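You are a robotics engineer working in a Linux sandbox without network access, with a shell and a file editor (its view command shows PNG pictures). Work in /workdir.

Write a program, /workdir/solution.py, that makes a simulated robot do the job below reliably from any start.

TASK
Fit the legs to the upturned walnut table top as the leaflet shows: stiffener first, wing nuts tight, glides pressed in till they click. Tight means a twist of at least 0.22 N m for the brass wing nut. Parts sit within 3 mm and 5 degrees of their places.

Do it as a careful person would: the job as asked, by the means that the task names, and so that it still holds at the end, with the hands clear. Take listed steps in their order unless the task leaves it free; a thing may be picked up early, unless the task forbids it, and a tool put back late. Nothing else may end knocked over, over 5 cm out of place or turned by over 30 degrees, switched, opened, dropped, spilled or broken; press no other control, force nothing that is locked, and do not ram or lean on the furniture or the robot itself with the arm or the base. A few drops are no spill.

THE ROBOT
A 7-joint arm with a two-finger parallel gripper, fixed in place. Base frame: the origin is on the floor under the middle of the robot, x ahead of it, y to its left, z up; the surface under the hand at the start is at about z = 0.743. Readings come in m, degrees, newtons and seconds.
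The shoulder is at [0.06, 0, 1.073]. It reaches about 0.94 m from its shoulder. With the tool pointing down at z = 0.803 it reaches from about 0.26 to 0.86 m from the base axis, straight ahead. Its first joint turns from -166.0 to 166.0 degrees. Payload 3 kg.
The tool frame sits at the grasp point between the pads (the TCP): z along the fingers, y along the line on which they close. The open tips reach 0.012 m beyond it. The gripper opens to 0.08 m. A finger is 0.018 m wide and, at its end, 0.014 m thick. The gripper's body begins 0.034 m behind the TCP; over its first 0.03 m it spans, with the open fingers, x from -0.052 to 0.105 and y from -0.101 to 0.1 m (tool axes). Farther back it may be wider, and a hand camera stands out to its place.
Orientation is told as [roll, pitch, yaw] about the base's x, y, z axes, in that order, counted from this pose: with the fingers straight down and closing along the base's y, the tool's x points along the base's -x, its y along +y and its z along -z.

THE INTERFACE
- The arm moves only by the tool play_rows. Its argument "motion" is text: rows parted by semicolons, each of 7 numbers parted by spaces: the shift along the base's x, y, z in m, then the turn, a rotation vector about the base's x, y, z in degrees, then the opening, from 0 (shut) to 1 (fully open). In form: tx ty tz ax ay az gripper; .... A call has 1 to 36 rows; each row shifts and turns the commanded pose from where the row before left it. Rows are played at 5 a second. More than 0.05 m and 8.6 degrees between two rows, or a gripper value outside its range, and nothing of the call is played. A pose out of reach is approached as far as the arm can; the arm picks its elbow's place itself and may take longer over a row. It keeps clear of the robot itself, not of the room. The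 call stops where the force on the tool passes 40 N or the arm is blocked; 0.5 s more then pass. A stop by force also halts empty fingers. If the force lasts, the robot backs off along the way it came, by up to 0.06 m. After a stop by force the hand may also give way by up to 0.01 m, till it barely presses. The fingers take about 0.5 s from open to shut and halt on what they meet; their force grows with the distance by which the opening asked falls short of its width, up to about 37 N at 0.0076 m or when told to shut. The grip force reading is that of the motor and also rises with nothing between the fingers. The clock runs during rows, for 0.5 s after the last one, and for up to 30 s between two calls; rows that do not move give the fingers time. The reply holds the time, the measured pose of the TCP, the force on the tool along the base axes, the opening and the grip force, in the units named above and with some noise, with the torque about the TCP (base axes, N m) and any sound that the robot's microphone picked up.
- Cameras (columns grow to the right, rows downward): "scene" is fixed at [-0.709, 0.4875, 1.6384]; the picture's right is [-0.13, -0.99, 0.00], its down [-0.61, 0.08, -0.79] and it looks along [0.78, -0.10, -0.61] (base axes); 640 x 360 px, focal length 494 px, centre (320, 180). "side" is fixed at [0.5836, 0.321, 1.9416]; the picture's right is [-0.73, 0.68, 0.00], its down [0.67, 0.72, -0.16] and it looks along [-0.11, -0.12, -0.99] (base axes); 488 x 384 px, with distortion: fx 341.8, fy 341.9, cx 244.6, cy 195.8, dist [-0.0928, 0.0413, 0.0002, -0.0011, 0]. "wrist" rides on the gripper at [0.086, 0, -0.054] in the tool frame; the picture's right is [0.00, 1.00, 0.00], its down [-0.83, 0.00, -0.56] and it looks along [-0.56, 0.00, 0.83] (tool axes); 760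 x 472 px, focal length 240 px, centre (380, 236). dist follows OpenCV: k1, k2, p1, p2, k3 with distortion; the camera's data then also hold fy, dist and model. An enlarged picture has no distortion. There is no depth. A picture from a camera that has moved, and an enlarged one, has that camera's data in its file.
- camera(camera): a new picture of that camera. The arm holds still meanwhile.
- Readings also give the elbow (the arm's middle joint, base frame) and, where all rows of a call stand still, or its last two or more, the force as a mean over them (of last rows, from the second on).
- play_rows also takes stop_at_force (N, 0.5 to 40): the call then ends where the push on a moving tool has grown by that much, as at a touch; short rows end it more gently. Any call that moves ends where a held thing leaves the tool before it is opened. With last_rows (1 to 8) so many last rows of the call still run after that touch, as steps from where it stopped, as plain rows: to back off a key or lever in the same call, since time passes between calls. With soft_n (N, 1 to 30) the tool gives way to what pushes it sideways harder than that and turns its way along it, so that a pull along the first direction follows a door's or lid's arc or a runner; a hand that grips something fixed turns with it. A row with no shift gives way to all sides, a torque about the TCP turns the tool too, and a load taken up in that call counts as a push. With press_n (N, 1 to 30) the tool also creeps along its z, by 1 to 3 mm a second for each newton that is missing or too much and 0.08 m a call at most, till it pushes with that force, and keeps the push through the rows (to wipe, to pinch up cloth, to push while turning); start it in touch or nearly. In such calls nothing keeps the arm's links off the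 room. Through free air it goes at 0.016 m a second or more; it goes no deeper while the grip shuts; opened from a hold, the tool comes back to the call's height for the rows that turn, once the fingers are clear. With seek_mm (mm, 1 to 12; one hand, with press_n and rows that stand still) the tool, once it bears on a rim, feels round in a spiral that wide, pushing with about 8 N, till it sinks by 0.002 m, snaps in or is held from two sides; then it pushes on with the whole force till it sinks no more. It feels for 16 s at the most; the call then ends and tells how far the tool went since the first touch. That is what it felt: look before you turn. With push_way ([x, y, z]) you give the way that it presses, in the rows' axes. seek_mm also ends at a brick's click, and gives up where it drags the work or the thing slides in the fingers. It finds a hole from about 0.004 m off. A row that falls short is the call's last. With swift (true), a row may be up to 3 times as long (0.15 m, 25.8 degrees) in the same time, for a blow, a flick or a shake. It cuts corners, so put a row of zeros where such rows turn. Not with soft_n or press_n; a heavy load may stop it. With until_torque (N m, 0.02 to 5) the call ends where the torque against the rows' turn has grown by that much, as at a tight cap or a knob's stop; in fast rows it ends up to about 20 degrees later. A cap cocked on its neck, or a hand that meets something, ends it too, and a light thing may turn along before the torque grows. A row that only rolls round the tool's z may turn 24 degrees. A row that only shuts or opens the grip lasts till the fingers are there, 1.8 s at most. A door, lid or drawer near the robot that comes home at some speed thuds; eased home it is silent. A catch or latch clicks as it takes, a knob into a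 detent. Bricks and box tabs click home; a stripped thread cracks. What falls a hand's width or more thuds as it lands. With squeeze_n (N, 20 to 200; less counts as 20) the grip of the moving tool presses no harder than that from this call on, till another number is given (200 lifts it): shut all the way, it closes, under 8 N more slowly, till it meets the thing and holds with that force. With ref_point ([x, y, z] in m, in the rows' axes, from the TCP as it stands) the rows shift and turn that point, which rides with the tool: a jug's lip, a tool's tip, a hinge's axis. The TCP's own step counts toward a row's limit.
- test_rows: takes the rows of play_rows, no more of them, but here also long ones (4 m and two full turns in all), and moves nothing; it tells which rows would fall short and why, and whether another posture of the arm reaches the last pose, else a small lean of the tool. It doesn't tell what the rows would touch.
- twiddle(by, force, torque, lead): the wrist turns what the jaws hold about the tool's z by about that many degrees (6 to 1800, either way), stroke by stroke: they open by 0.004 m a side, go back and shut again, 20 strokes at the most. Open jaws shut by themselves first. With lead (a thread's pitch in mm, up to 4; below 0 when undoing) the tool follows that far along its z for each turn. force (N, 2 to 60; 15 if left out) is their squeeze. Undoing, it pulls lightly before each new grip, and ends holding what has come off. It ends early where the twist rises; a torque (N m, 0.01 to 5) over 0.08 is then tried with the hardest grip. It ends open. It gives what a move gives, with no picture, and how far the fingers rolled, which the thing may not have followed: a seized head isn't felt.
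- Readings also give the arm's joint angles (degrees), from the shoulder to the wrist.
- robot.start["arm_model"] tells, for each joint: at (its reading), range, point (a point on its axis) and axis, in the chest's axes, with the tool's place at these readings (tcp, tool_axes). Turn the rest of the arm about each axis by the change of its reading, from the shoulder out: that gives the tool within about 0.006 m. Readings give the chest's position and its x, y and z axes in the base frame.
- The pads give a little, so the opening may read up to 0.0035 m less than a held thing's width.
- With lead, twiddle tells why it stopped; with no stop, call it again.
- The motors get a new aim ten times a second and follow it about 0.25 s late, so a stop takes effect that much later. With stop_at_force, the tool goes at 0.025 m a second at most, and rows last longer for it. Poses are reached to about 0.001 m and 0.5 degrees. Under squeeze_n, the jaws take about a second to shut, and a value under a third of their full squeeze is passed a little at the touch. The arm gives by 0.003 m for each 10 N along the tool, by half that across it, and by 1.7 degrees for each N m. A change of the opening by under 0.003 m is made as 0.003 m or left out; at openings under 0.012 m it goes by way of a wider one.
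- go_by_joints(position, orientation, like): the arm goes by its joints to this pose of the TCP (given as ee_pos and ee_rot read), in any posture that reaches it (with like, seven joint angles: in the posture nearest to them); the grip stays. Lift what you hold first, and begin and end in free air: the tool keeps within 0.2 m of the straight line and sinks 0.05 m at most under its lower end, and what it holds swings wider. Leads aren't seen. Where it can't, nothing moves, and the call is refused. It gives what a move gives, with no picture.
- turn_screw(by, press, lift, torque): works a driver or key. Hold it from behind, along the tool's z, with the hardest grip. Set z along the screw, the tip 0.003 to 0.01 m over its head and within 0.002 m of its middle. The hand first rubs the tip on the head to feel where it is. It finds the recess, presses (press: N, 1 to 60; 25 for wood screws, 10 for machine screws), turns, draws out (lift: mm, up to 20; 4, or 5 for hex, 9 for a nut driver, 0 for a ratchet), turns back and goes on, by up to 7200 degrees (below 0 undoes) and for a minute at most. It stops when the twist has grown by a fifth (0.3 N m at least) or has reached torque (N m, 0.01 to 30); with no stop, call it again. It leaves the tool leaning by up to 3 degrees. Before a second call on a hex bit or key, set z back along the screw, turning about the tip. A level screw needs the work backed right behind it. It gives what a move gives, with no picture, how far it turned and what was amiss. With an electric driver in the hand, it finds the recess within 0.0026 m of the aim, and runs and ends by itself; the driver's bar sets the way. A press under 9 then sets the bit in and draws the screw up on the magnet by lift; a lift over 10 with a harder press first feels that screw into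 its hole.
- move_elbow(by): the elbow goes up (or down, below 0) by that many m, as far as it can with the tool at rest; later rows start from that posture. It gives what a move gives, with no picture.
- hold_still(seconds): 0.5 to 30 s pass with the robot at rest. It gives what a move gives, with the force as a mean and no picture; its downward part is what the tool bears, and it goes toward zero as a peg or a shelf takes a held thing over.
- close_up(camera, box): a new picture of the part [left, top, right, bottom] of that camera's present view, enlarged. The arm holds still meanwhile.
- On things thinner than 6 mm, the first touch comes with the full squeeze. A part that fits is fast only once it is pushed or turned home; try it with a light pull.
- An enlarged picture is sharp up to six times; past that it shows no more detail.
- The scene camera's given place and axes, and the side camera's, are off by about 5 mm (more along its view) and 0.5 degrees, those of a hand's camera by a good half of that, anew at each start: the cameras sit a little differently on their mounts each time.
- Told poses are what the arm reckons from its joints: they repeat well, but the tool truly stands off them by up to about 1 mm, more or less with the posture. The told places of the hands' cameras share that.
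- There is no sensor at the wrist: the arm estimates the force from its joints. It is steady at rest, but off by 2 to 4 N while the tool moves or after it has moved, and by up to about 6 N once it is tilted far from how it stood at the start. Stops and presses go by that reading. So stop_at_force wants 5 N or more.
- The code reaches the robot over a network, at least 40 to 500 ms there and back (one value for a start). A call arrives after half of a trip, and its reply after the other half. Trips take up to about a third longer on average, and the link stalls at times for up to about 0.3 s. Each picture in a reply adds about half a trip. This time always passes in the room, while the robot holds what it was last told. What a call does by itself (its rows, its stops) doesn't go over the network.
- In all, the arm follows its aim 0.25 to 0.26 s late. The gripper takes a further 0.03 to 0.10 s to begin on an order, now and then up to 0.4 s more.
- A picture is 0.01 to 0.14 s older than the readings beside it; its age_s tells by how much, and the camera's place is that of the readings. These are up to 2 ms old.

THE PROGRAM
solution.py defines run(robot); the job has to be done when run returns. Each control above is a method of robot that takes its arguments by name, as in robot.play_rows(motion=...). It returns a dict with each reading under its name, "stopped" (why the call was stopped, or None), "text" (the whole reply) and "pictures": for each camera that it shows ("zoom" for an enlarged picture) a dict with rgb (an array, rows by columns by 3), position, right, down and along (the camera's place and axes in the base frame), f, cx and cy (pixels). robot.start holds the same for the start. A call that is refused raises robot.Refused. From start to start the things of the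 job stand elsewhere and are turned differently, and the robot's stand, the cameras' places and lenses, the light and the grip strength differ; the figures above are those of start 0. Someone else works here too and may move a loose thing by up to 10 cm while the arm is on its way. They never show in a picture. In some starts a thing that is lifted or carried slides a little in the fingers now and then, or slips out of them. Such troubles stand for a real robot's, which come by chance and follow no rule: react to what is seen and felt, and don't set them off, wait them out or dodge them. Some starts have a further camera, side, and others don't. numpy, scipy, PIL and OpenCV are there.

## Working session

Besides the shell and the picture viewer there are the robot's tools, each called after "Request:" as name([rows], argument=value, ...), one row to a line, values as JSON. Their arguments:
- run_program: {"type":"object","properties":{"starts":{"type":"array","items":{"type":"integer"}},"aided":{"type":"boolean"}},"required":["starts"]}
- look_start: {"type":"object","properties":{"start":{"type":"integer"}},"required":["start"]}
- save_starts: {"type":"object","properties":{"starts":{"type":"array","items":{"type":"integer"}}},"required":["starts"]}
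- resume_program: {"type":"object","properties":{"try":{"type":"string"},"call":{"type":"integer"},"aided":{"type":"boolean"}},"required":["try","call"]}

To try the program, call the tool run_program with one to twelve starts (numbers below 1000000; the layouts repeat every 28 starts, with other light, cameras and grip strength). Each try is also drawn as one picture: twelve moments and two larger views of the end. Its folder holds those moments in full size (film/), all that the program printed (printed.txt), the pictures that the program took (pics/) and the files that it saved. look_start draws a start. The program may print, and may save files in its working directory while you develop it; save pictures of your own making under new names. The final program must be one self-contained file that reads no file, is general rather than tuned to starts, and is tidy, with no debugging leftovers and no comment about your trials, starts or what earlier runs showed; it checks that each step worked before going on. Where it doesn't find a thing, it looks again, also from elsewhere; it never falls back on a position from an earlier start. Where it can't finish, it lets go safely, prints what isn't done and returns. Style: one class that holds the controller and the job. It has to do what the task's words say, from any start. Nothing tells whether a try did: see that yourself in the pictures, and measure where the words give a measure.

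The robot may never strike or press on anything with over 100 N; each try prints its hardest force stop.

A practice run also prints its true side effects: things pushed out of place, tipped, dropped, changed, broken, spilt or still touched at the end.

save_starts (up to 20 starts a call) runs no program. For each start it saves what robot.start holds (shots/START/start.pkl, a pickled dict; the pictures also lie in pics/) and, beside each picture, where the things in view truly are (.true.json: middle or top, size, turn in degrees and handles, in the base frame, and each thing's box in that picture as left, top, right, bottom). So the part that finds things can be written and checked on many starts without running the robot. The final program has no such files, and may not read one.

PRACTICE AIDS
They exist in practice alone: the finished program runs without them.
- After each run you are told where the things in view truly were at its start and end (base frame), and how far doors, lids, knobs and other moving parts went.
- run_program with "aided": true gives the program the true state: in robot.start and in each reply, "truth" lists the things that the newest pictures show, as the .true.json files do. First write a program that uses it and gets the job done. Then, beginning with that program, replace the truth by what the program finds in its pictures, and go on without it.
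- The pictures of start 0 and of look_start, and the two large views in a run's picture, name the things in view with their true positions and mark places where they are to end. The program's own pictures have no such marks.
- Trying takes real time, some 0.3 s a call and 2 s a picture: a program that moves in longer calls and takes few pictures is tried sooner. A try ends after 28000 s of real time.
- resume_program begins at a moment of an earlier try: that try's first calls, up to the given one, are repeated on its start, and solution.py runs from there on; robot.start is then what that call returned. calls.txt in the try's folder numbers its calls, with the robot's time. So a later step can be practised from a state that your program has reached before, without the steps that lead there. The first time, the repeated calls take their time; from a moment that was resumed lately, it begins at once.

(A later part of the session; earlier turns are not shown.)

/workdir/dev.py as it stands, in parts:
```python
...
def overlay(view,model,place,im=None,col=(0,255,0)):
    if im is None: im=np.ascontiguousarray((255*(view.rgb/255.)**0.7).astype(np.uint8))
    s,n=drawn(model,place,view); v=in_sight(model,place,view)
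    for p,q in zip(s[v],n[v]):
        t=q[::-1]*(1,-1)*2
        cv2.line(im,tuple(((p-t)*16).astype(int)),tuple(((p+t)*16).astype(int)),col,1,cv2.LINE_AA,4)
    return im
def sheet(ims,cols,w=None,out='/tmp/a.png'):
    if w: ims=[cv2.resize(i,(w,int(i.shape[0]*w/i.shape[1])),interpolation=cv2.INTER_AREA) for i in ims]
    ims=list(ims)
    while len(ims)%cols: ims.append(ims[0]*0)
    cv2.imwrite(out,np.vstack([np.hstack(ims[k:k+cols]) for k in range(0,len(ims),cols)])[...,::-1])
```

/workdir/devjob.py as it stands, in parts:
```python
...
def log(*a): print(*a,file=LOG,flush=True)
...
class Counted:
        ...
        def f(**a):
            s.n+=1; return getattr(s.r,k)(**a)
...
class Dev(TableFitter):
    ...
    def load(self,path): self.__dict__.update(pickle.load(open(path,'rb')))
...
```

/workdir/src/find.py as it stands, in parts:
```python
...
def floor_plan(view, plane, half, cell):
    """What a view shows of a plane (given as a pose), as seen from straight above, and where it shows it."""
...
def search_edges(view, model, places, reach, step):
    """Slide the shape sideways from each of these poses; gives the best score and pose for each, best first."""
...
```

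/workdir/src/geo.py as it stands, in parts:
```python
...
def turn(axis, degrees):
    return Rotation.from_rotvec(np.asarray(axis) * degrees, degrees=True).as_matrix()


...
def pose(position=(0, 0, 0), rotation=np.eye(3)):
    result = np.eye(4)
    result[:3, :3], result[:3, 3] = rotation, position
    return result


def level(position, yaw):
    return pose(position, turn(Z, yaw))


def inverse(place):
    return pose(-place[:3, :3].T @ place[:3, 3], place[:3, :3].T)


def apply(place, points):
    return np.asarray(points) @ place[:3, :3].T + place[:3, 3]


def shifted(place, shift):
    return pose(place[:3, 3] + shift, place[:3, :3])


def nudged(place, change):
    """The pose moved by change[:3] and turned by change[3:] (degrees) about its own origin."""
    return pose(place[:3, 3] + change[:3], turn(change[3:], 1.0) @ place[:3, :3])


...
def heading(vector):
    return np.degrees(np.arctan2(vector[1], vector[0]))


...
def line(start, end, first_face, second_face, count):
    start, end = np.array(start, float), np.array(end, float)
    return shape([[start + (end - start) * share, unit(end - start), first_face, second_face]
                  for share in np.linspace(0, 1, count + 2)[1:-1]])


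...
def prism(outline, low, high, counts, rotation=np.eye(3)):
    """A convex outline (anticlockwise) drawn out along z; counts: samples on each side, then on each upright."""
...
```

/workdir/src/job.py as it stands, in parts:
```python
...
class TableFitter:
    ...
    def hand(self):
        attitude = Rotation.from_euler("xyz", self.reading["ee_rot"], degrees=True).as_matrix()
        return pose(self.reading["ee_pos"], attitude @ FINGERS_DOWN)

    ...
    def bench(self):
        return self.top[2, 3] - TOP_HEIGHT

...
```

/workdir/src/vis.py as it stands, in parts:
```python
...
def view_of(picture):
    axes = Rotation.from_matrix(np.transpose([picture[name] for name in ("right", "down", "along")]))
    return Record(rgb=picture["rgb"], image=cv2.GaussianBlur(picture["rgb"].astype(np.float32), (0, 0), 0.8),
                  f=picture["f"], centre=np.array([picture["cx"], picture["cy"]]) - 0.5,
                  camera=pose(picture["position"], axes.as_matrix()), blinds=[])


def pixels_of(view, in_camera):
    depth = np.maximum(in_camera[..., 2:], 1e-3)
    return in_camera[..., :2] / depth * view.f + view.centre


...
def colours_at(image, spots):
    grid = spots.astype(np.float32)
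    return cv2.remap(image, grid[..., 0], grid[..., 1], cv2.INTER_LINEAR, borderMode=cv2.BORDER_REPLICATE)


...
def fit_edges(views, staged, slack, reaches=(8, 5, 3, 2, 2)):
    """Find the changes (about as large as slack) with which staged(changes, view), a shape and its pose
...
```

View /tmp/a.png

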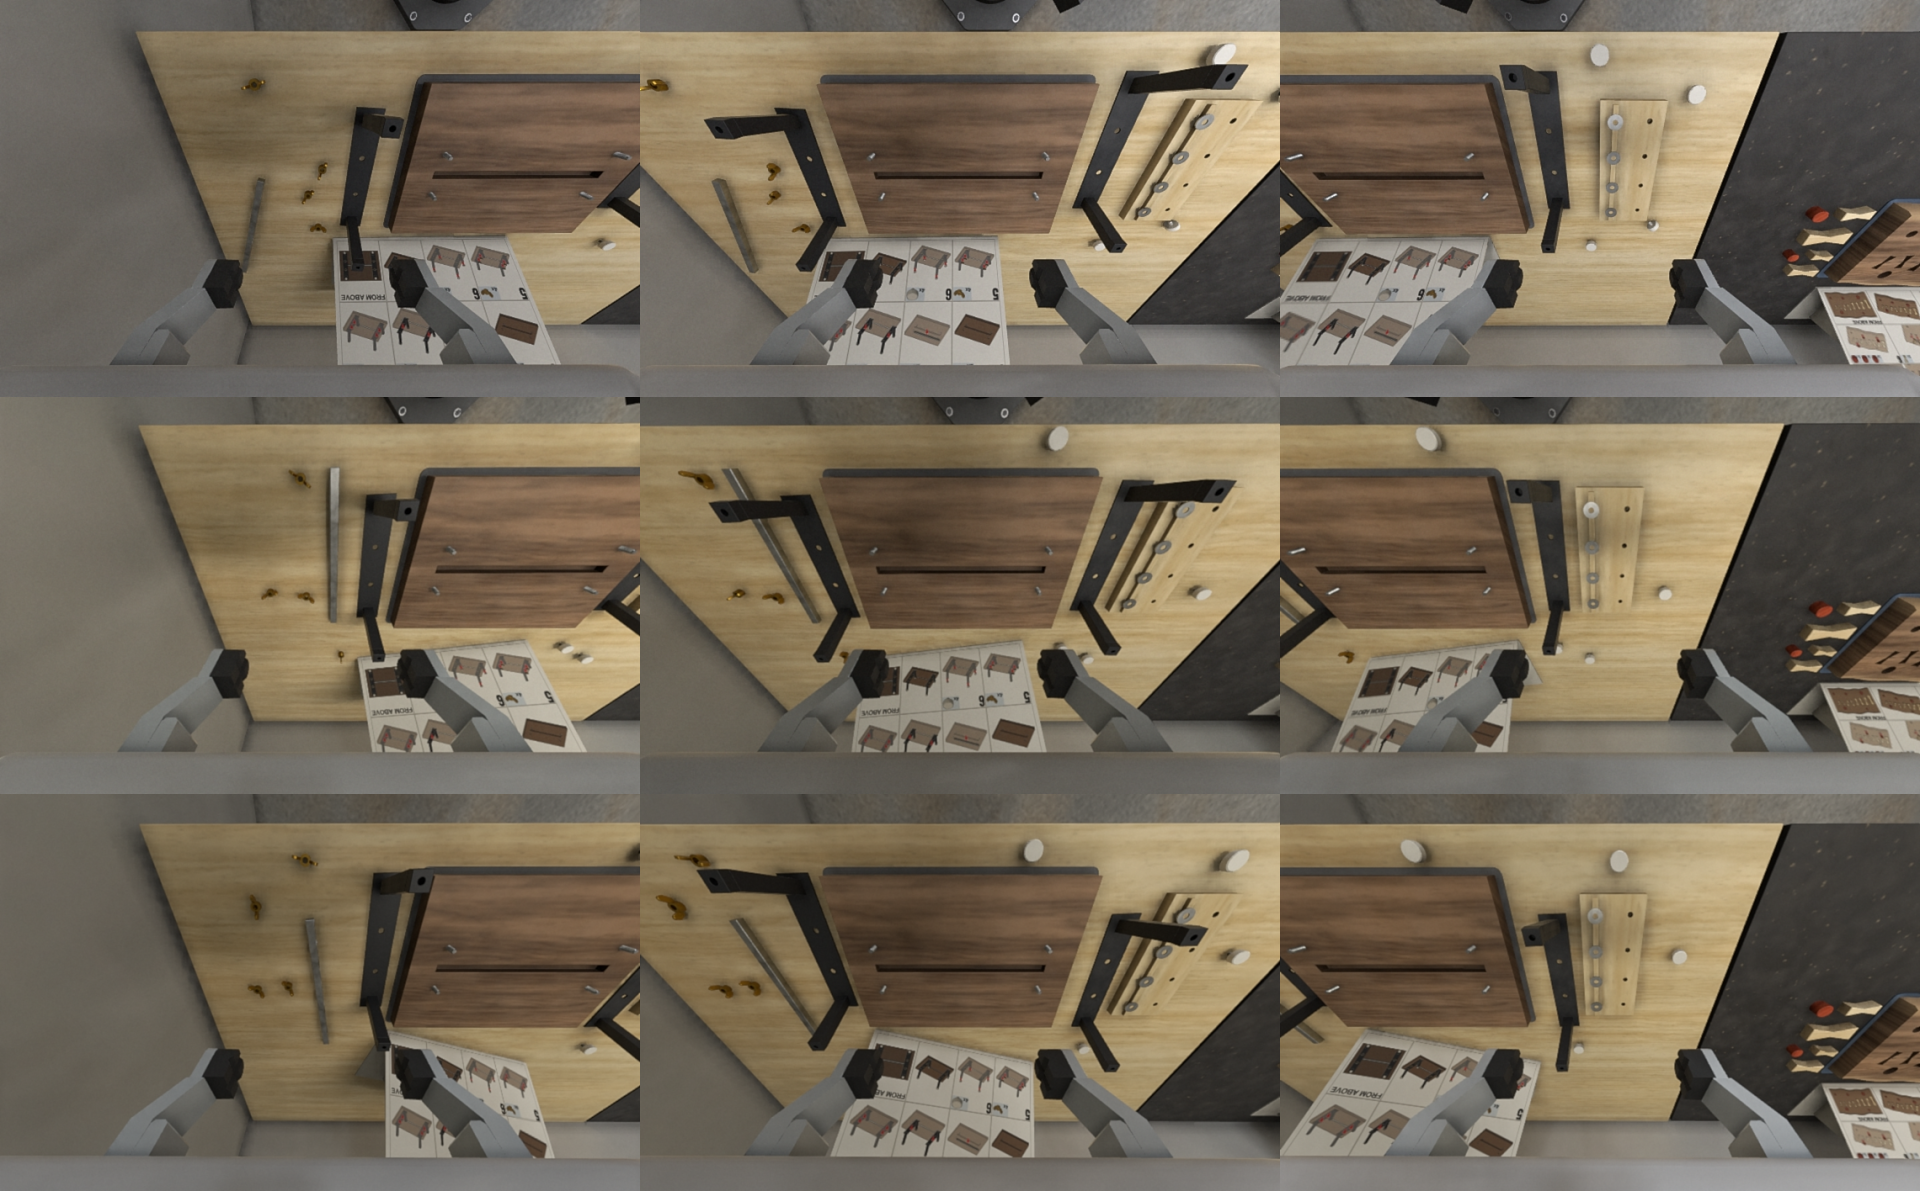

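Request:
run_program(starts=[35,36,37,38,39,40,41])

```text
start 35: the program ran to its end; ended at 55 s after 37 calls; force stops 0; side effects: none; picture: runs/019_start35/film.png
truly, at the start (base frame, m): steel stiffener middle [0.723, 0.308, 0.747], turned -43.0 degrees; steel leg frame middle [0.185, 0.61, 0.8], turned -43.0 degrees; steel leg frame middle [0.572, 0.188, 0.8], turned -46.0 degrees; wide washer middle [0.071, 0.602, 0.767], turned -45.0 degrees; wide washer middle [0.114, 0.644, 0.767], turned -45.0 degrees; wide washer middle [0.157, 0.686, 0.767], turned -45.0 degrees; wide washer middle [0.199, 0.728, 0.767], turned -45.0 degrees; brass wing nut middle [0.641, 0.037, 0.75], turned -99.0 degrees; white glide middle [-0.017, 0.756, 0.75], turned -102.0 degrees; brass wing nut middle [0.367, 0.156, 0.75], turned 102.0 degrees; white glide middle [0.002, 0.563, 0.75], turned 12.0 degrees; brass wing nut middle [0.614, -0.048, 0.75], turned -164.0 degrees; white glide middle [0.053, 0.494, 0.75], turned -51.0 degrees; brass wing nut middle [0.657, 0.168, 0.75], turned -138.0 degrees; white glide middle [0.225, 0.838, 0.75], turned -16.0 degrees; walnut table top middle [0.368, 0.41, 0.766], turned -45.0 degrees
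truly, at the end (base frame, m): steel stiffener middle [0.723, 0.308, 0.747], turned -43.0 degrees; steel leg frame middle [0.185, 0.61, 0.8], turned -43.0 degrees; steel leg frame middle [0.572, 0.188, 0.8], turned -46.0 degrees; wide washer middle [0.071, 0.602, 0.767], turned -45.0 degrees; wide washer middle [0.114, 0.644, 0.767], turned -45.0 degrees; wide washer middle [0.157, 0.686, 0.767], turned -45.0 degrees; wide washer middle [0.199, 0.728, 0.767], turned -45.0 degrees; brass wing nut middle [0.641, 0.037, 0.75], turned -99.0 degrees; white glide middle [-0.017, 0.756, 0.75], turned -102.0 degrees; brass wing nut middle [0.367, 0.156, 0.75], turned 102.0 degrees; white glide middle [0.002, 0.563, 0.75], turned 12.0 degrees; brass wing nut middle [0.614, -0.048, 0.75], turned -164.0 degrees; white glide middle [0.053, 0.494, 0.75], turned -51.0 degrees; brass wing nut middle [0.657, 0.168, 0.75], turned -138.0 degrees; white glide middle [0.225, 0.838, 0.75], turned -16.0 degrees; fittings holder middle [0.116, 0.685, 0.753], turned -45.0 degrees
guess [0.36 0.41] search [0.37 0.41] -44.00000000000002 0.95 0.50 sup 0.94 0.6008272171020508

start 36: the program ran to its end; ended at 48 s after 37 calls; force stops 0; side effects: none; picture: runs/019_start36/film.png
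truly, at the start (base frame, m): steel stiffener middle [0.872, 0.094, 0.747], turned -140.0 degrees; steel leg frame middle [0.32, 0.609, 0.8], turned -44.0 degrees; steel leg frame middle [0.655, 0.184, 0.8], turned -42.0 degrees; wide washer middle [0.161, 0.56, 0.767], turned -45.0 degrees; wide washer middle [0.204, 0.602, 0.767], turned -45.0 degrees; wide washer middle [0.246, 0.645, 0.767], turned -45.0 degrees; wide washer middle [0.289, 0.687, 0.767], turned -45.0 degrees; brass wing nut middle [0.615, 0.048, 0.75], turned 71.0 degrees; white glide middle [0.063, 0.557, 0.75], turned 40.0 degrees; brass wing nut middle [0.69, 0.05, 0.75], turned -36.0 degrees; white glide middle [0.154, 0.785, 0.75], turned -119.0 degrees; brass wing nut middle [0.903, 0.229, 0.75], turned -75.0 degrees; white glide middle [0.211, 0.758, 0.75], turned 86.0 degrees; brass wing nut middle [0.745, -0.076, 0.75], turned 23.0 degrees; white glide middle [0.332, 0.748, 0.75], turned -102.0 degrees; walnut table top middle [0.474, 0.375, 0.766], turned -45.0 degrees
truly, at the end (base frame, m): steel stiffener middle [0.872, 0.094, 0.747], turned -140.0 degrees; steel leg frame middle [0.32, 0.609, 0.8], turned -44.0 degrees; steel leg frame middle [0.655, 0.184, 0.8], turned -42.0 degrees; wide washer middle [0.161, 0.56, 0.767], turned -45.0 degrees; wide washer middle [0.204, 0.602, 0.767], turned -45.0 degrees; wide washer middle [0.246, 0.645, 0.767], turned -45.0 degrees; wide washer middle [0.289, 0.687, 0.767], turned -45.0 degrees; brass wing nut middle [0.615, 0.048, 0.75], turned 71.0 degrees; white glide middle [0.063, 0.557, 0.75], turned 40.0 degrees; brass wing nut middle [0.69, 0.05, 0.75], turned -36.0 degrees; white glide middle [0.154, 0.785, 0.75], turned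 -119.0 degrees; brass wing nut middle [0.903, 0.229, 0.75], turned -75.0 degrees; white glide middle [0.211, 0.758, 0.75], turned 86.0 degrees; brass wing nut middle [0.745, -0.076, 0.75], turned 23.0 degrees; white glide middle [0.332, 0.748, 0.75], turned -102.0 degrees; fittings holder middle [0.205, 0.643, 0.753], turned -45.0 degrees
guess [0.47 0.37] search [0.47 0.37] -44.00000000000002 0.96 0.53 sup 0.93 0.6847665309906006

start 37: the program ran to its end; ended at 58 s after 37 calls; force stops 0; side effects: none; picture: runs/019_start37/film.png
truly, at the start (base frame, m): steel stiffener middle [0.569, -0.309, 0.747], turned -2.0 degrees; steel leg frame middle [0.6, 0.292, 0.8], turned -92.0 degrees; steel leg frame middle [0.66, -0.24, 0.8], turned -94.0 degrees; wide washer middle [0.539, 0.402, 0.767], turned -89.0 degrees; wide washer middle [0.599, 0.403, 0.767], turned -89.0 degrees; wide washer middle [0.659, 0.404, 0.767], turned -89.0 degrees; wide washer middle [0.719, 0.405, 0.767], turned -89.0 degrees; brass wing nut middle [0.753, -0.386, 0.75], turned -131.0 degrees; white glide middle [0.432, 0.403, 0.75], turned 158.0 degrees; brass wing nut middle [0.547, -0.381, 0.75], turned 170.0 degrees; white glide middle [0.428, 0.301, 0.75], turned -91.0 degrees; brass wing nut middle [0.664, -0.363, 0.75], turned 105.0 degrees; white glide middle [0.448, 0.53, 0.75], turned -18.0 degrees; brass wing nut middle [0.423, -0.423, 0.75], turned -172.0 degrees; white glide middle [0.855, 0.355, 0.75], turned -73.0 degrees; fittings holder middle [0.628, 0.432, 0.753], turned -89.0 degrees
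truly, at the end (base frame, m): steel stiffener middle [0.569, -0.309, 0.747], turned -2.0 degrees; steel leg frame middle [0.6, 0.292, 0.8], turned -92.0 degrees; steel leg frame middle [0.66, -0.24, 0.8], turned -94.0 degrees; wide washer middle [0.539, 0.402, 0.767], turned -89.0 degrees; wide washer middle [0.599, 0.403, 0.767], turned -89.0 degrees; wide washer middle [0.659, 0.404, 0.767], turned -89.0 degrees; wide washer middle [0.719, 0.405, 0.767], turned -89.0 degrees; brass wing nut middle [0.753, -0.386, 0.75], turned -131.0 degrees; white glide middle [0.432, 0.403, 0.75], turned 158.0 degrees; brass wing nut middle [0.547, -0.381, 0.75], turned 170.0 degrees; white glide middle [0.428, 0.301, 0.75], turned -91.0 degrees; brass wing nut middle [0.664, -0.363, 0.75], turned 105.0 degrees; white glide middle [0.448, 0.53, 0.75], turned -18.0 degrees; brass wing nut middle [0.423, -0.423, 0.75], turned -172.0 degrees; white glide middle [0.855, 0.355, 0.75], turned -73.0 degrees; fittings holder middle [0.628, 0.432, 0.753], turned -89.0 degrees
guess [0.6  0.03] search [0.6  0.03] -91.00000000000003 0.96 0.47 sup 0.91 0.554955005645752

start 38: the program ran to its end; ended at 49 s after 37 calls; force stops 0; side effects: none; picture: runs/019_start38/film.png
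truly, at the start (base frame, m): steel stiffener middle [0.553, 0.127, 0.747], turned 44.0 degrees; steel leg frame middle [0.143, 0.552, 0.8], turned -46.0 degrees; steel leg frame middle [0.615, 0.267, 0.8], turned -43.0 degrees; wide washer middle [0.03, 0.561, 0.767], turned -46.0 degrees; wide washer middle [0.073, 0.603, 0.767], turned -46.0 degrees; wide washer middle [0.116, 0.645, 0.767], turned -46.0 degrees; wide washer middle [0.159, 0.686, 0.767], turned -46.0 degrees; brass wing nut middle [0.589, 0.041, 0.75], turned 161.0 degrees; white glide middle [0.04, 0.816, 0.75], turned -112.0 degrees; brass wing nut middle [0.621, 0.123, 0.75], turned 28.0 degrees; white glide middle [-0.027, 0.718, 0.75], turned 70.0 degrees; brass wing nut middle [0.518, -0.008, 0.75], turned 105.0 degrees; white glide middle [0.353, 0.76, 0.75], turned 154.0 degrees; brass wing nut middle [0.713, 0.217, 0.75], turned 64.0 degrees; white glide middle [0.017, 0.437, 0.75], turned 43.0 degrees; fittings holder middle [0.075, 0.644, 0.753], turned -46.0 degrees
truly, at the end (base frame, m): steel stiffener middle [0.553, 0.127, 0.747], turned 44.0 degrees; steel leg frame middle [0.143, 0.552, 0.8], turned -46.0 degrees; steel leg frame middle [0.615, 0.267, 0.8], turned -43.0 degrees; wide washer middle [0.03, 0.561, 0.767], turned -46.0 degrees; wide washer middle [0.073, 0.603, 0.767], turned -46.0 degrees; wide washer middle [0.116, 0.645, 0.767], turned -46.0 degrees; wide washer middle [0.159, 0.686, 0.767], turned -46.0 degrees; brass wing nut middle [0.589, 0.041, 0.75], turned 161.0 degrees; white glide middle [0.04, 0.816, 0.75], turned -112.0 degrees; brass wing nut middle [0.621, 0.123, 0.75], turned 28.0 degrees; white glide middle [-0.027, 0.718, 0.75], turned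 70.0 degrees; brass wing nut middle [0.518, -0.008, 0.75], turned 105.0 degrees; white glide middle [0.353, 0.76, 0.75], turned 154.0 degrees; brass wing nut middle [0.713, 0.217, 0.75], turned 64.0 degrees; white glide middle [0.017, 0.437, 0.75], turned 43.0 degrees; fittings holder middle [0.075, 0.644, 0.753], turned -46.0 degrees
guess [0.33 0.38] search [0.33 0.38] -46.00000000000002 0.94 0.38 sup 0.73 1.0374212265014648

start 39: the program ran to its end; ended at 51 s after 37 calls; force stops 0; side effects: none; picture: runs/019_start39/film.png
truly, at the start (base frame, m): steel stiffener middle [0.691, 0.235, 0.747], turned 45.0 degrees; steel leg frame middle [0.249, 0.686, 0.8], turned -43.0 degrees; steel leg frame middle [0.584, 0.246, 0.8], turned -40.0 degrees; wide washer middle [0.126, 0.666, 0.767], turned -45.0 degrees; wide washer middle [0.168, 0.709, 0.767], turned -45.0 degrees; wide washer middle [0.211, 0.751, 0.767], turned -45.0 degrees; wide washer middle [0.253, 0.793, 0.767], turned -45.0 degrees; brass wing nut middle [0.672, 0.034, 0.75], turned -172.0 degrees; white glide middle [0.296, 0.837, 0.75], turned -138.0 degrees; brass wing nut middle [0.81, 0.235, 0.75], turned 12.0 degrees; white glide middle [0.004, 0.785, 0.75], turned -133.0 degrees; brass wing nut middle [0.791, 0.179, 0.75], turned -70.0 degrees; white glide middle [0.037, 0.641, 0.75], turned 40.0 degrees; brass wing nut middle [0.634, 0.089, 0.75], turned 127.0 degrees; white glide middle [0.061, 0.577, 0.75], turned -178.0 degrees; walnut table top middle [0.438, 0.481, 0.766], turned -45.0 degrees
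truly, at the end (base frame, m): steel stiffener middle [0.691, 0.235, 0.747], turned 45.0 degrees; steel leg frame middle [0.249, 0.686, 0.8], turned -43.0 degrees; steel leg frame middle [0.584, 0.246, 0.8], turned -40.0 degrees; wide washer middle [0.126, 0.666, 0.767], turned -45.0 degrees; wide washer middle [0.168, 0.709, 0.767], turned -45.0 degrees; wide washer middle [0.211, 0.751, 0.767], turned -45.0 degrees; wide washer middle [0.253, 0.793, 0.767], turned -45.0 degrees; brass wing nut middle [0.672, 0.034, 0.75], turned -172.0 degrees; white glide middle [0.296, 0.837, 0.75], turned -138.0 degrees; brass wing nut middle [0.81, 0.235, 0.75], turned 12.0 degrees; white glide middle [0.004, 0.785, 0.75], turned -133.0 degrees; brass wing nut middle [0.791, 0.179, 0.75], turned -70.0 degrees; white glide middle [0.037, 0.641, 0.75], turned 40.0 degrees; brass wing nut middle [0.634, 0.089, 0.75], turned 127.0 degrees; white glide middle [0.061, 0.577, 0.75], turned -178.0 degrees; fittings holder middle [0.17, 0.75, 0.753], turned -45.0 degrees
guess [0.44 0.48] search [0.44 0.48] -46.00000000000002 0.95 0.48 sup 0.97 0.5736534595489502

start 40: the program ran to its end; ended at 48 s after 37 calls; force stops 0; side effects: none; picture: runs/019_start40/film.png
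truly, at the start (base frame, m): steel stiffener middle [0.707, -0.323, 0.747], turned 171.0 degrees; steel leg frame middle [0.461, 0.34, 0.8], turned -90.0 degrees; steel leg frame middle [0.5, -0.188, 0.8], turned -88.0 degrees; wide washer middle [0.404, 0.42, 0.767], turned -91.0 degrees; wide washer middle [0.464, 0.419, 0.767], turned -91.0 degrees; wide washer middle [0.524, 0.419, 0.767], turned -91.0 degrees; wide washer middle [0.584, 0.418, 0.767], turned -91.0 degrees; brass wing nut middle [0.521, -0.256, 0.75], turned 54.0 degrees; white glide middle [0.684, 0.572, 0.75], turned -79.0 degrees; brass wing nut middle [0.553, -0.396, 0.75], turned -144.0 degrees; white glide middle [0.678, 0.355, 0.75], turned 16.0 degrees; brass wing nut middle [0.345, -0.282, 0.75], turned 107.0 degrees; white glide middle [0.369, 0.561, 0.75], turned 145.0 degrees; brass wing nut middle [0.708, -0.116, 0.75], turned 162.0 degrees; white glide middle [0.527, 0.558, 0.75], turned -105.0 degrees; walnut table top middle [0.5, 0.08, 0.766], turned -90.0 degrees
truly, at the end (base frame, m): steel stiffener middle [0.707, -0.323, 0.747], turned 171.0 degrees; steel leg frame middle [0.461, 0.34, 0.8], turned -90.0 degrees; steel leg frame middle [0.5, -0.188, 0.8], turned -88.0 degrees; wide washer middle [0.404, 0.42, 0.767], turned -91.0 degrees; wide washer middle [0.464, 0.419, 0.767], turned -91.0 degrees; wide washer middle [0.524, 0.419, 0.767], turned -91.0 degrees; wide washer middle [0.584, 0.418, 0.767], turned -91.0 degrees; brass wing nut middle [0.521, -0.256, 0.75], turned 54.0 degrees; white glide middle [0.684, 0.572, 0.75], turned -79.0 degrees; brass wing nut middle [0.553, -0.396, 0.75], turned -144.0 degrees; white glide middle [0.678, 0.355, 0.75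], turned 16.0 degrees; brass wing nut middle [0.345, -0.282, 0.75], turned 107.0 degrees; white glide middle [0.369, 0.561, 0.75], turned 145.0 degrees; brass wing nut middle [0.708, -0.116, 0.75], turned 162.0 degrees; white glide middle [0.527, 0.558, 0.75], turned -105.0 degrees; fittings holder middle [0.495, 0.447, 0.753], turned -91.0 degrees
guess [0.51 0.08] search [0.5  0.08] -91.00000000000003 0.93 0.36 sup 0.84 0.5997779369354248

start 41: the program ran to its end; ended at 50 s after 37 calls; force stops 0; side effects: none; picture: runs/019_start41/film.png
truly, at the start (base frame, m): steel stiffener middle [0.645, 0.127, 0.747], turned 45.0 degrees; steel leg frame middle [0.2, 0.542, 0.8], turned -45.0 degrees; steel leg frame middle [0.696, 0.283, 0.8], turned 136.0 degrees; wide washer middle [0.066, 0.528, 0.767], turned -48.0 degrees; wide washer middle [0.11, 0.567, 0.767], turned -48.0 degrees; wide washer middle [0.155, 0.607, 0.767], turned -48.0 degrees; wide washer middle [0.2, 0.647, 0.767], turned -48.0 degrees; brass wing nut middle [0.641, -0.105, 0.75], turned -83.0 degrees; white glide middle [-0.003, 0.669, 0.75], turned -62.0 degrees; brass wing nut middle [0.488, 0.082, 0.75], turned 21.0 degrees; white glide middle [0.026, 0.461, 0.75], turned 53.0 degrees; brass wing nut middle [0.714, -0.012, 0.75], turned 107.0 degrees; white glide middle [0.346, 0.768, 0.75], turned 82.0 degrees; brass wing nut middle [0.831, 0.172, 0.75], turned 110.0 degrees; white glide middle [-0.073, 0.605, 0.75], turned -15.0 degrees; fittings holder middle [0.114, 0.608, 0.753], turned -48.0 degrees
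truly, at the end (base frame, m): steel stiffener middle [0.645, 0.127, 0.747], turned 45.0 degrees; steel leg frame middle [0.2, 0.542, 0.8], turned -45.0 degrees; steel leg frame middle [0.696, 0.283, 0.8], turned 136.0 degrees; wide washer middle [0.066, 0.528, 0.767], turned -48.0 degrees; wide washer middle [0.11, 0.567, 0.767], turned -48.0 degrees; wide washer middle [0.155, 0.607, 0.767], turned -48.0 degrees; wide washer middle [0.2, 0.647, 0.767], turned -48.0 degrees; brass wing nut middle [0.641, -0.105, 0.75], turned -83.0 degrees; white glide middle [-0.003, 0.669, 0.75], turned -62.0 degrees; brass wing nut middle [0.488, 0.082, 0.75], turned 21.0 degrees; white glide middle [0.026, 0.461, 0.75], turned 53.0 degrees; brass wing nut middle [0.714, -0.012, 0.75], turned 107.0 degrees; white glide middle [0.346, 0.768, 0.75], turned 82.0 degrees; brass wing nut middle [0.831, 0.172, 0.75], turned 110.0 degrees; white glide middle [-0.073, 0.605, 0.75], turned -15.0 degrees; fittings holder middle [0.114, 0.608, 0.753], turned -48.0 degrees
guess [0.36 0.34] search [0.37 0.34] -46.00000000000002 0.95 0.51 sup 0.92 0.5745077133178711
```

```bash
cd /workdir && cat >> dev.py <<'E'
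def load_data(s):
    d=pickle.load(open(sorted(glob.glob(f'/workdir/runs/*_start{s}/data.pkl'))[-1],'rb'))
    for v in d['views']+[d['first']]: v.image=cv2.GaussianBlur(v.rgb.astype(np.float32),(0,0),0.8)
    return d
E
python3 - <<'E'
exec(open('/workdir/dev.py').read())
ims=[]
for s in (28,32):
    d=load_data(s)
    for v in d['views']:
        c,m=floor_plan(v,shifted(d['top'],-Z*0.031)@pose((0,0.1,0)),(0.75,0.45),0.002)
        im=(c*m[...,None]).astype(np.uint8)[::-1].copy()
        for x in np.arange(-0.7,0.71,0.1): cv2.line(im,(int((x+.75)/.002),0),(int((x+.75)/.002),12),(255,0,0),1)
        for y in np.arange(-0.3,0.51,0.1): cv2.line(im,(0,int((0.55-y)/.002)),(12,int((0.55-y)/.002)),(255,0,0),1)
        ims.append(im)
sheet([ims[i] for i in (0,3,1,4,2,5)],2)
for s in (28,31,32):
    d=load_data(s); v=d['views'][0]
    for px in ((243*760/640,10),(240*760/640,30)):
        ray=v.camera[:3,:3]@np.r_[(np.array(px)-v.centre)/v.f,1]; p=v.camera[:3,3]-ray*v.camera[2,3]/ray[2]
        print(s,apply(inverse(d['top']),p))
E
```

```text
28 [ 0.662 -0.348 -0.77 ]
28 [ 0.685 -0.296 -0.77 ]
31 [ 0.669 -0.343 -0.77 ]
31 [ 0.693 -0.292 -0.77 ]
32 [ 0.672 -0.35  -0.77 ]
32 [ 0.696 -0.299 -0.77 ]
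```

View /tmp/a.png

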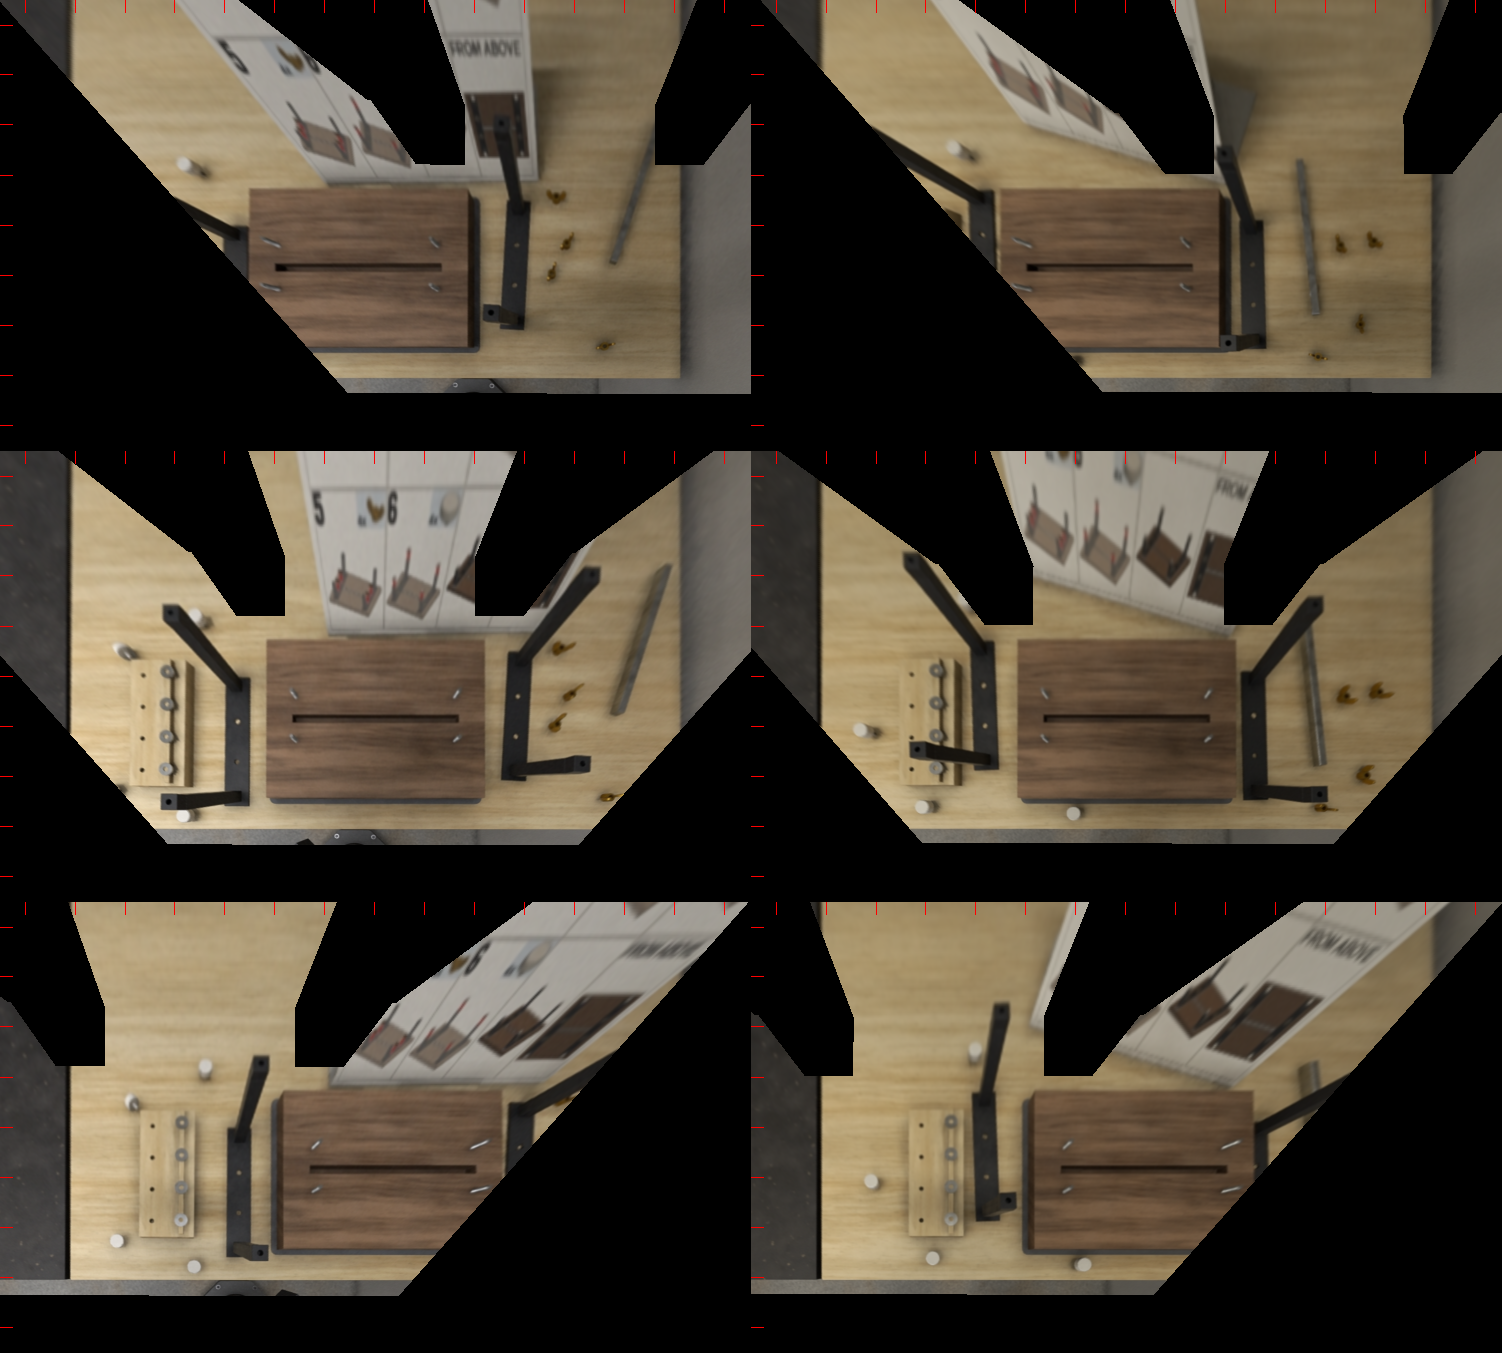

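```bash
cd /workdir
cat > /tmp/t3.py <<'E'
exec(open('/workdir/dev.py').read())
W=pickle.load(open('/tmp/W.pkl','rb'))
from collections import defaultdict
F=defaultdict(list); ims=[]
for s in range(28,42):
    d=load_data(s); top=d['top']
    c,m=floor_plan(d['first'],top,(0.19,0.13),0.004); ref=np.median(np.log(c[m]+12),0)
    def feat(c):
        l=np.log(c+12)-ref; return np.stack([l[...,2]-l[...,0],l[...,1]-l[...,0],l[...,1]],-1)
    for v in d['views']:
        for t in W[s-28]+[dict(name='bench',centre=apply(top,(x,y,-.031)),foot_top_z=[.74,.74]) for x,y in ((0,-.19),(.57,0),(-.57,-.1),(-.3,.33))]:
            p=np.array([*t['centre'][:2],t['foot_top_z'][1] if not('frame' in t['name'] or 'nut' in t['name']) else 0.746])
            if 'washer' in t['name']: p+=top[:3,0]*-0.008
            if np.linalg.norm((p-v.hand[:3,3])[:2])>0.3: continue
            q=pixels_of(v,apply(inverse(v.camera),p))
            if 5<q[0]<755 and 5<q[1]<300: F[t['name']].append(feat(colours_at(v.image,q[None,None]))[0,0])
    if s in (29,36,40):
        for v in (d['views'][0],d['views'][2]):
            c,m=floor_plan(v,shifted(top,-Z*0.021)@pose((0,0.08,0)),(0.62,0.3),0.002); f=feat(c)
            ims.append((np.clip(128+f[...,[0,0,0]]*200,0,255)*m[...,None]).astype(np.uint8)[::-1])
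for k,v in F.items(): print(k,len(v)); print(np.percentile(v,[3,15,50,85,97],axis=0).T)
sheet(ims,2)
E
python3 /tmp/t3.py
```

```text
steel stiffener 15
[[ 0.282  0.293  0.363  0.381  0.401]
 [ 0.167  0.176  0.195  0.204  0.211]
 [-0.069  0.014  0.139  0.295  0.776]]
steel leg frame 48
[[ 0.395  0.407  0.418  0.431  0.436]
 [ 0.185  0.195  0.204  0.212  0.221]
 [-0.719 -0.665 -0.45  -0.355 -0.306]]
brass wing nut 55
[[-0.88  -0.808 -0.575 -0.225 -0.072]
 [-0.145 -0.106 -0.051  0.014  0.059]
 [-1.132 -0.912 -0.601 -0.315 -0.162]]
bench 42
[[0.003 0.01  0.036 0.092 0.105]
 [0.073 0.076 0.087 0.107 0.112]
 [0.224 0.3   0.438 0.809 0.834]]
walnut table top 10
[[-0.027 -0.025 -0.016 -0.01  -0.004]
 [-0.02  -0.017 -0.006  0.001  0.003]
 [-0.091 -0.076 -0.011  0.056  0.073]]
wide washer 56
[[0.27  0.302 0.342 0.381 0.396]
 [0.162 0.173 0.186 0.2   0.207]
 [0.16  0.219 0.365 0.578 0.739]]
white glide 56
[[0.341 0.347 0.354 0.362 0.371]
 [0.181 0.184 0.189 0.193 0.198]
 [0.701 0.772 0.861 0.918 0.964]]
fittings holder 4
[[0.084 0.087 0.098 0.108 0.11 ]
 [0.108 0.109 0.112 0.114 0.115]
 [0.662 0.673 0.71  0.763 0.783]]
```

View /tmp/a.png

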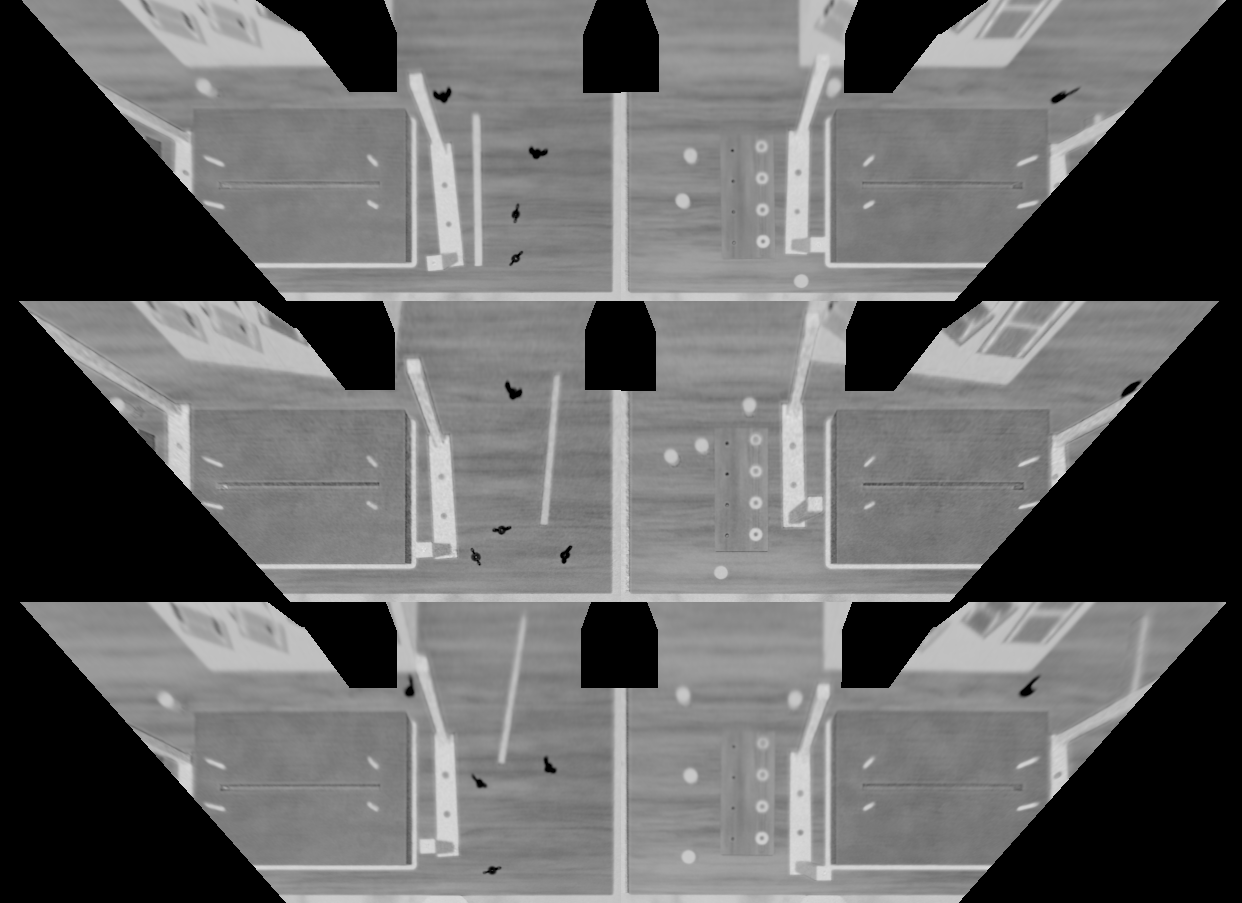

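```bash
cd /workdir && cat > /tmp/t4.py <<'E'
exec(open('/workdir/dev.py').read())
def sheet_shape(w,l,lean,z0=0.0):
    return prism([(-w/2,0),(w/2,0),(w/2,l),(-w/2,l)],-0.002,0,[30,20,30,20,1],turn(X,90-lean))
ims=[]
for s in (28,32,36,38,40,41):
    d=load_data(s); top=d['top']; bench=shifted(top,-Z*0.031)
    views=d['views']+[d['first']]
    st=pickle.load(open(f'shots/{s}/start.pkl','rb'))
    best=None
    for v in views[1:2]:
        f=search_edges(v,sheet_shape(.42,.297,20),[bench@level((x,0.22,0.003),a) for a in range(-24,25,2) for x in (-.12,0,.12)],0.08,0.005)
    p=f[0][1]
    def staged(c,v): return sheet_shape(.42+c[6],.297+c[7],20+c[8]),inverse(v.camera)@nudged(p,c[:6])
    ch,sup=fit_edges(views,staged,[.01,.01,.003,0,0,2,.01,.02,5],(12,8,8,5,3,2))
    q=inverse(bench)@nudged(p,ch[:6])
    print(s,'%.2f'%f[0][0],q[:3,3],heading(q[:3,0]),ch[6:],sup)
    if s in (32,38):
        for v in (views[1],views[3]): ims.append(overlay(v,*staged(ch,v)))
        v=view_of(st['pictures']['scene']); ims.append(cv2.resize(overlay(v,*staged(ch,v)),(760,472)))
sheet(ims,3,640)
E
python3 /tmp/t4.py
```

```text
28 0.97 [0.118 0.187 0.001] 0.4704317200341633 [-0.003  0.     5.856] 0.8833683729171753
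32 1.00 [0.004 0.237 0.005] -16.90698677699075 [0.001 0.002 9.492] 0.973722517490387
36 0.96 [-0.05   0.245  0.006] -7.203841966720931 [-0.    -0.     9.738] 0.9734513163566589
38 0.99 [0.004 0.237 0.004] 2.145138811121828 [-0.001  0.001  8.589] 0.9596893191337585
40 0.97 [-0.002  0.252  0.004] -0.5244658373277559 [ 0.001 -0.     9.663] 0.943479061126709
41 1.00 [-0.03   0.24   0.004] -7.484714028928258 [-0.008 -0.     4.86 ] 0.7863693833351135
```

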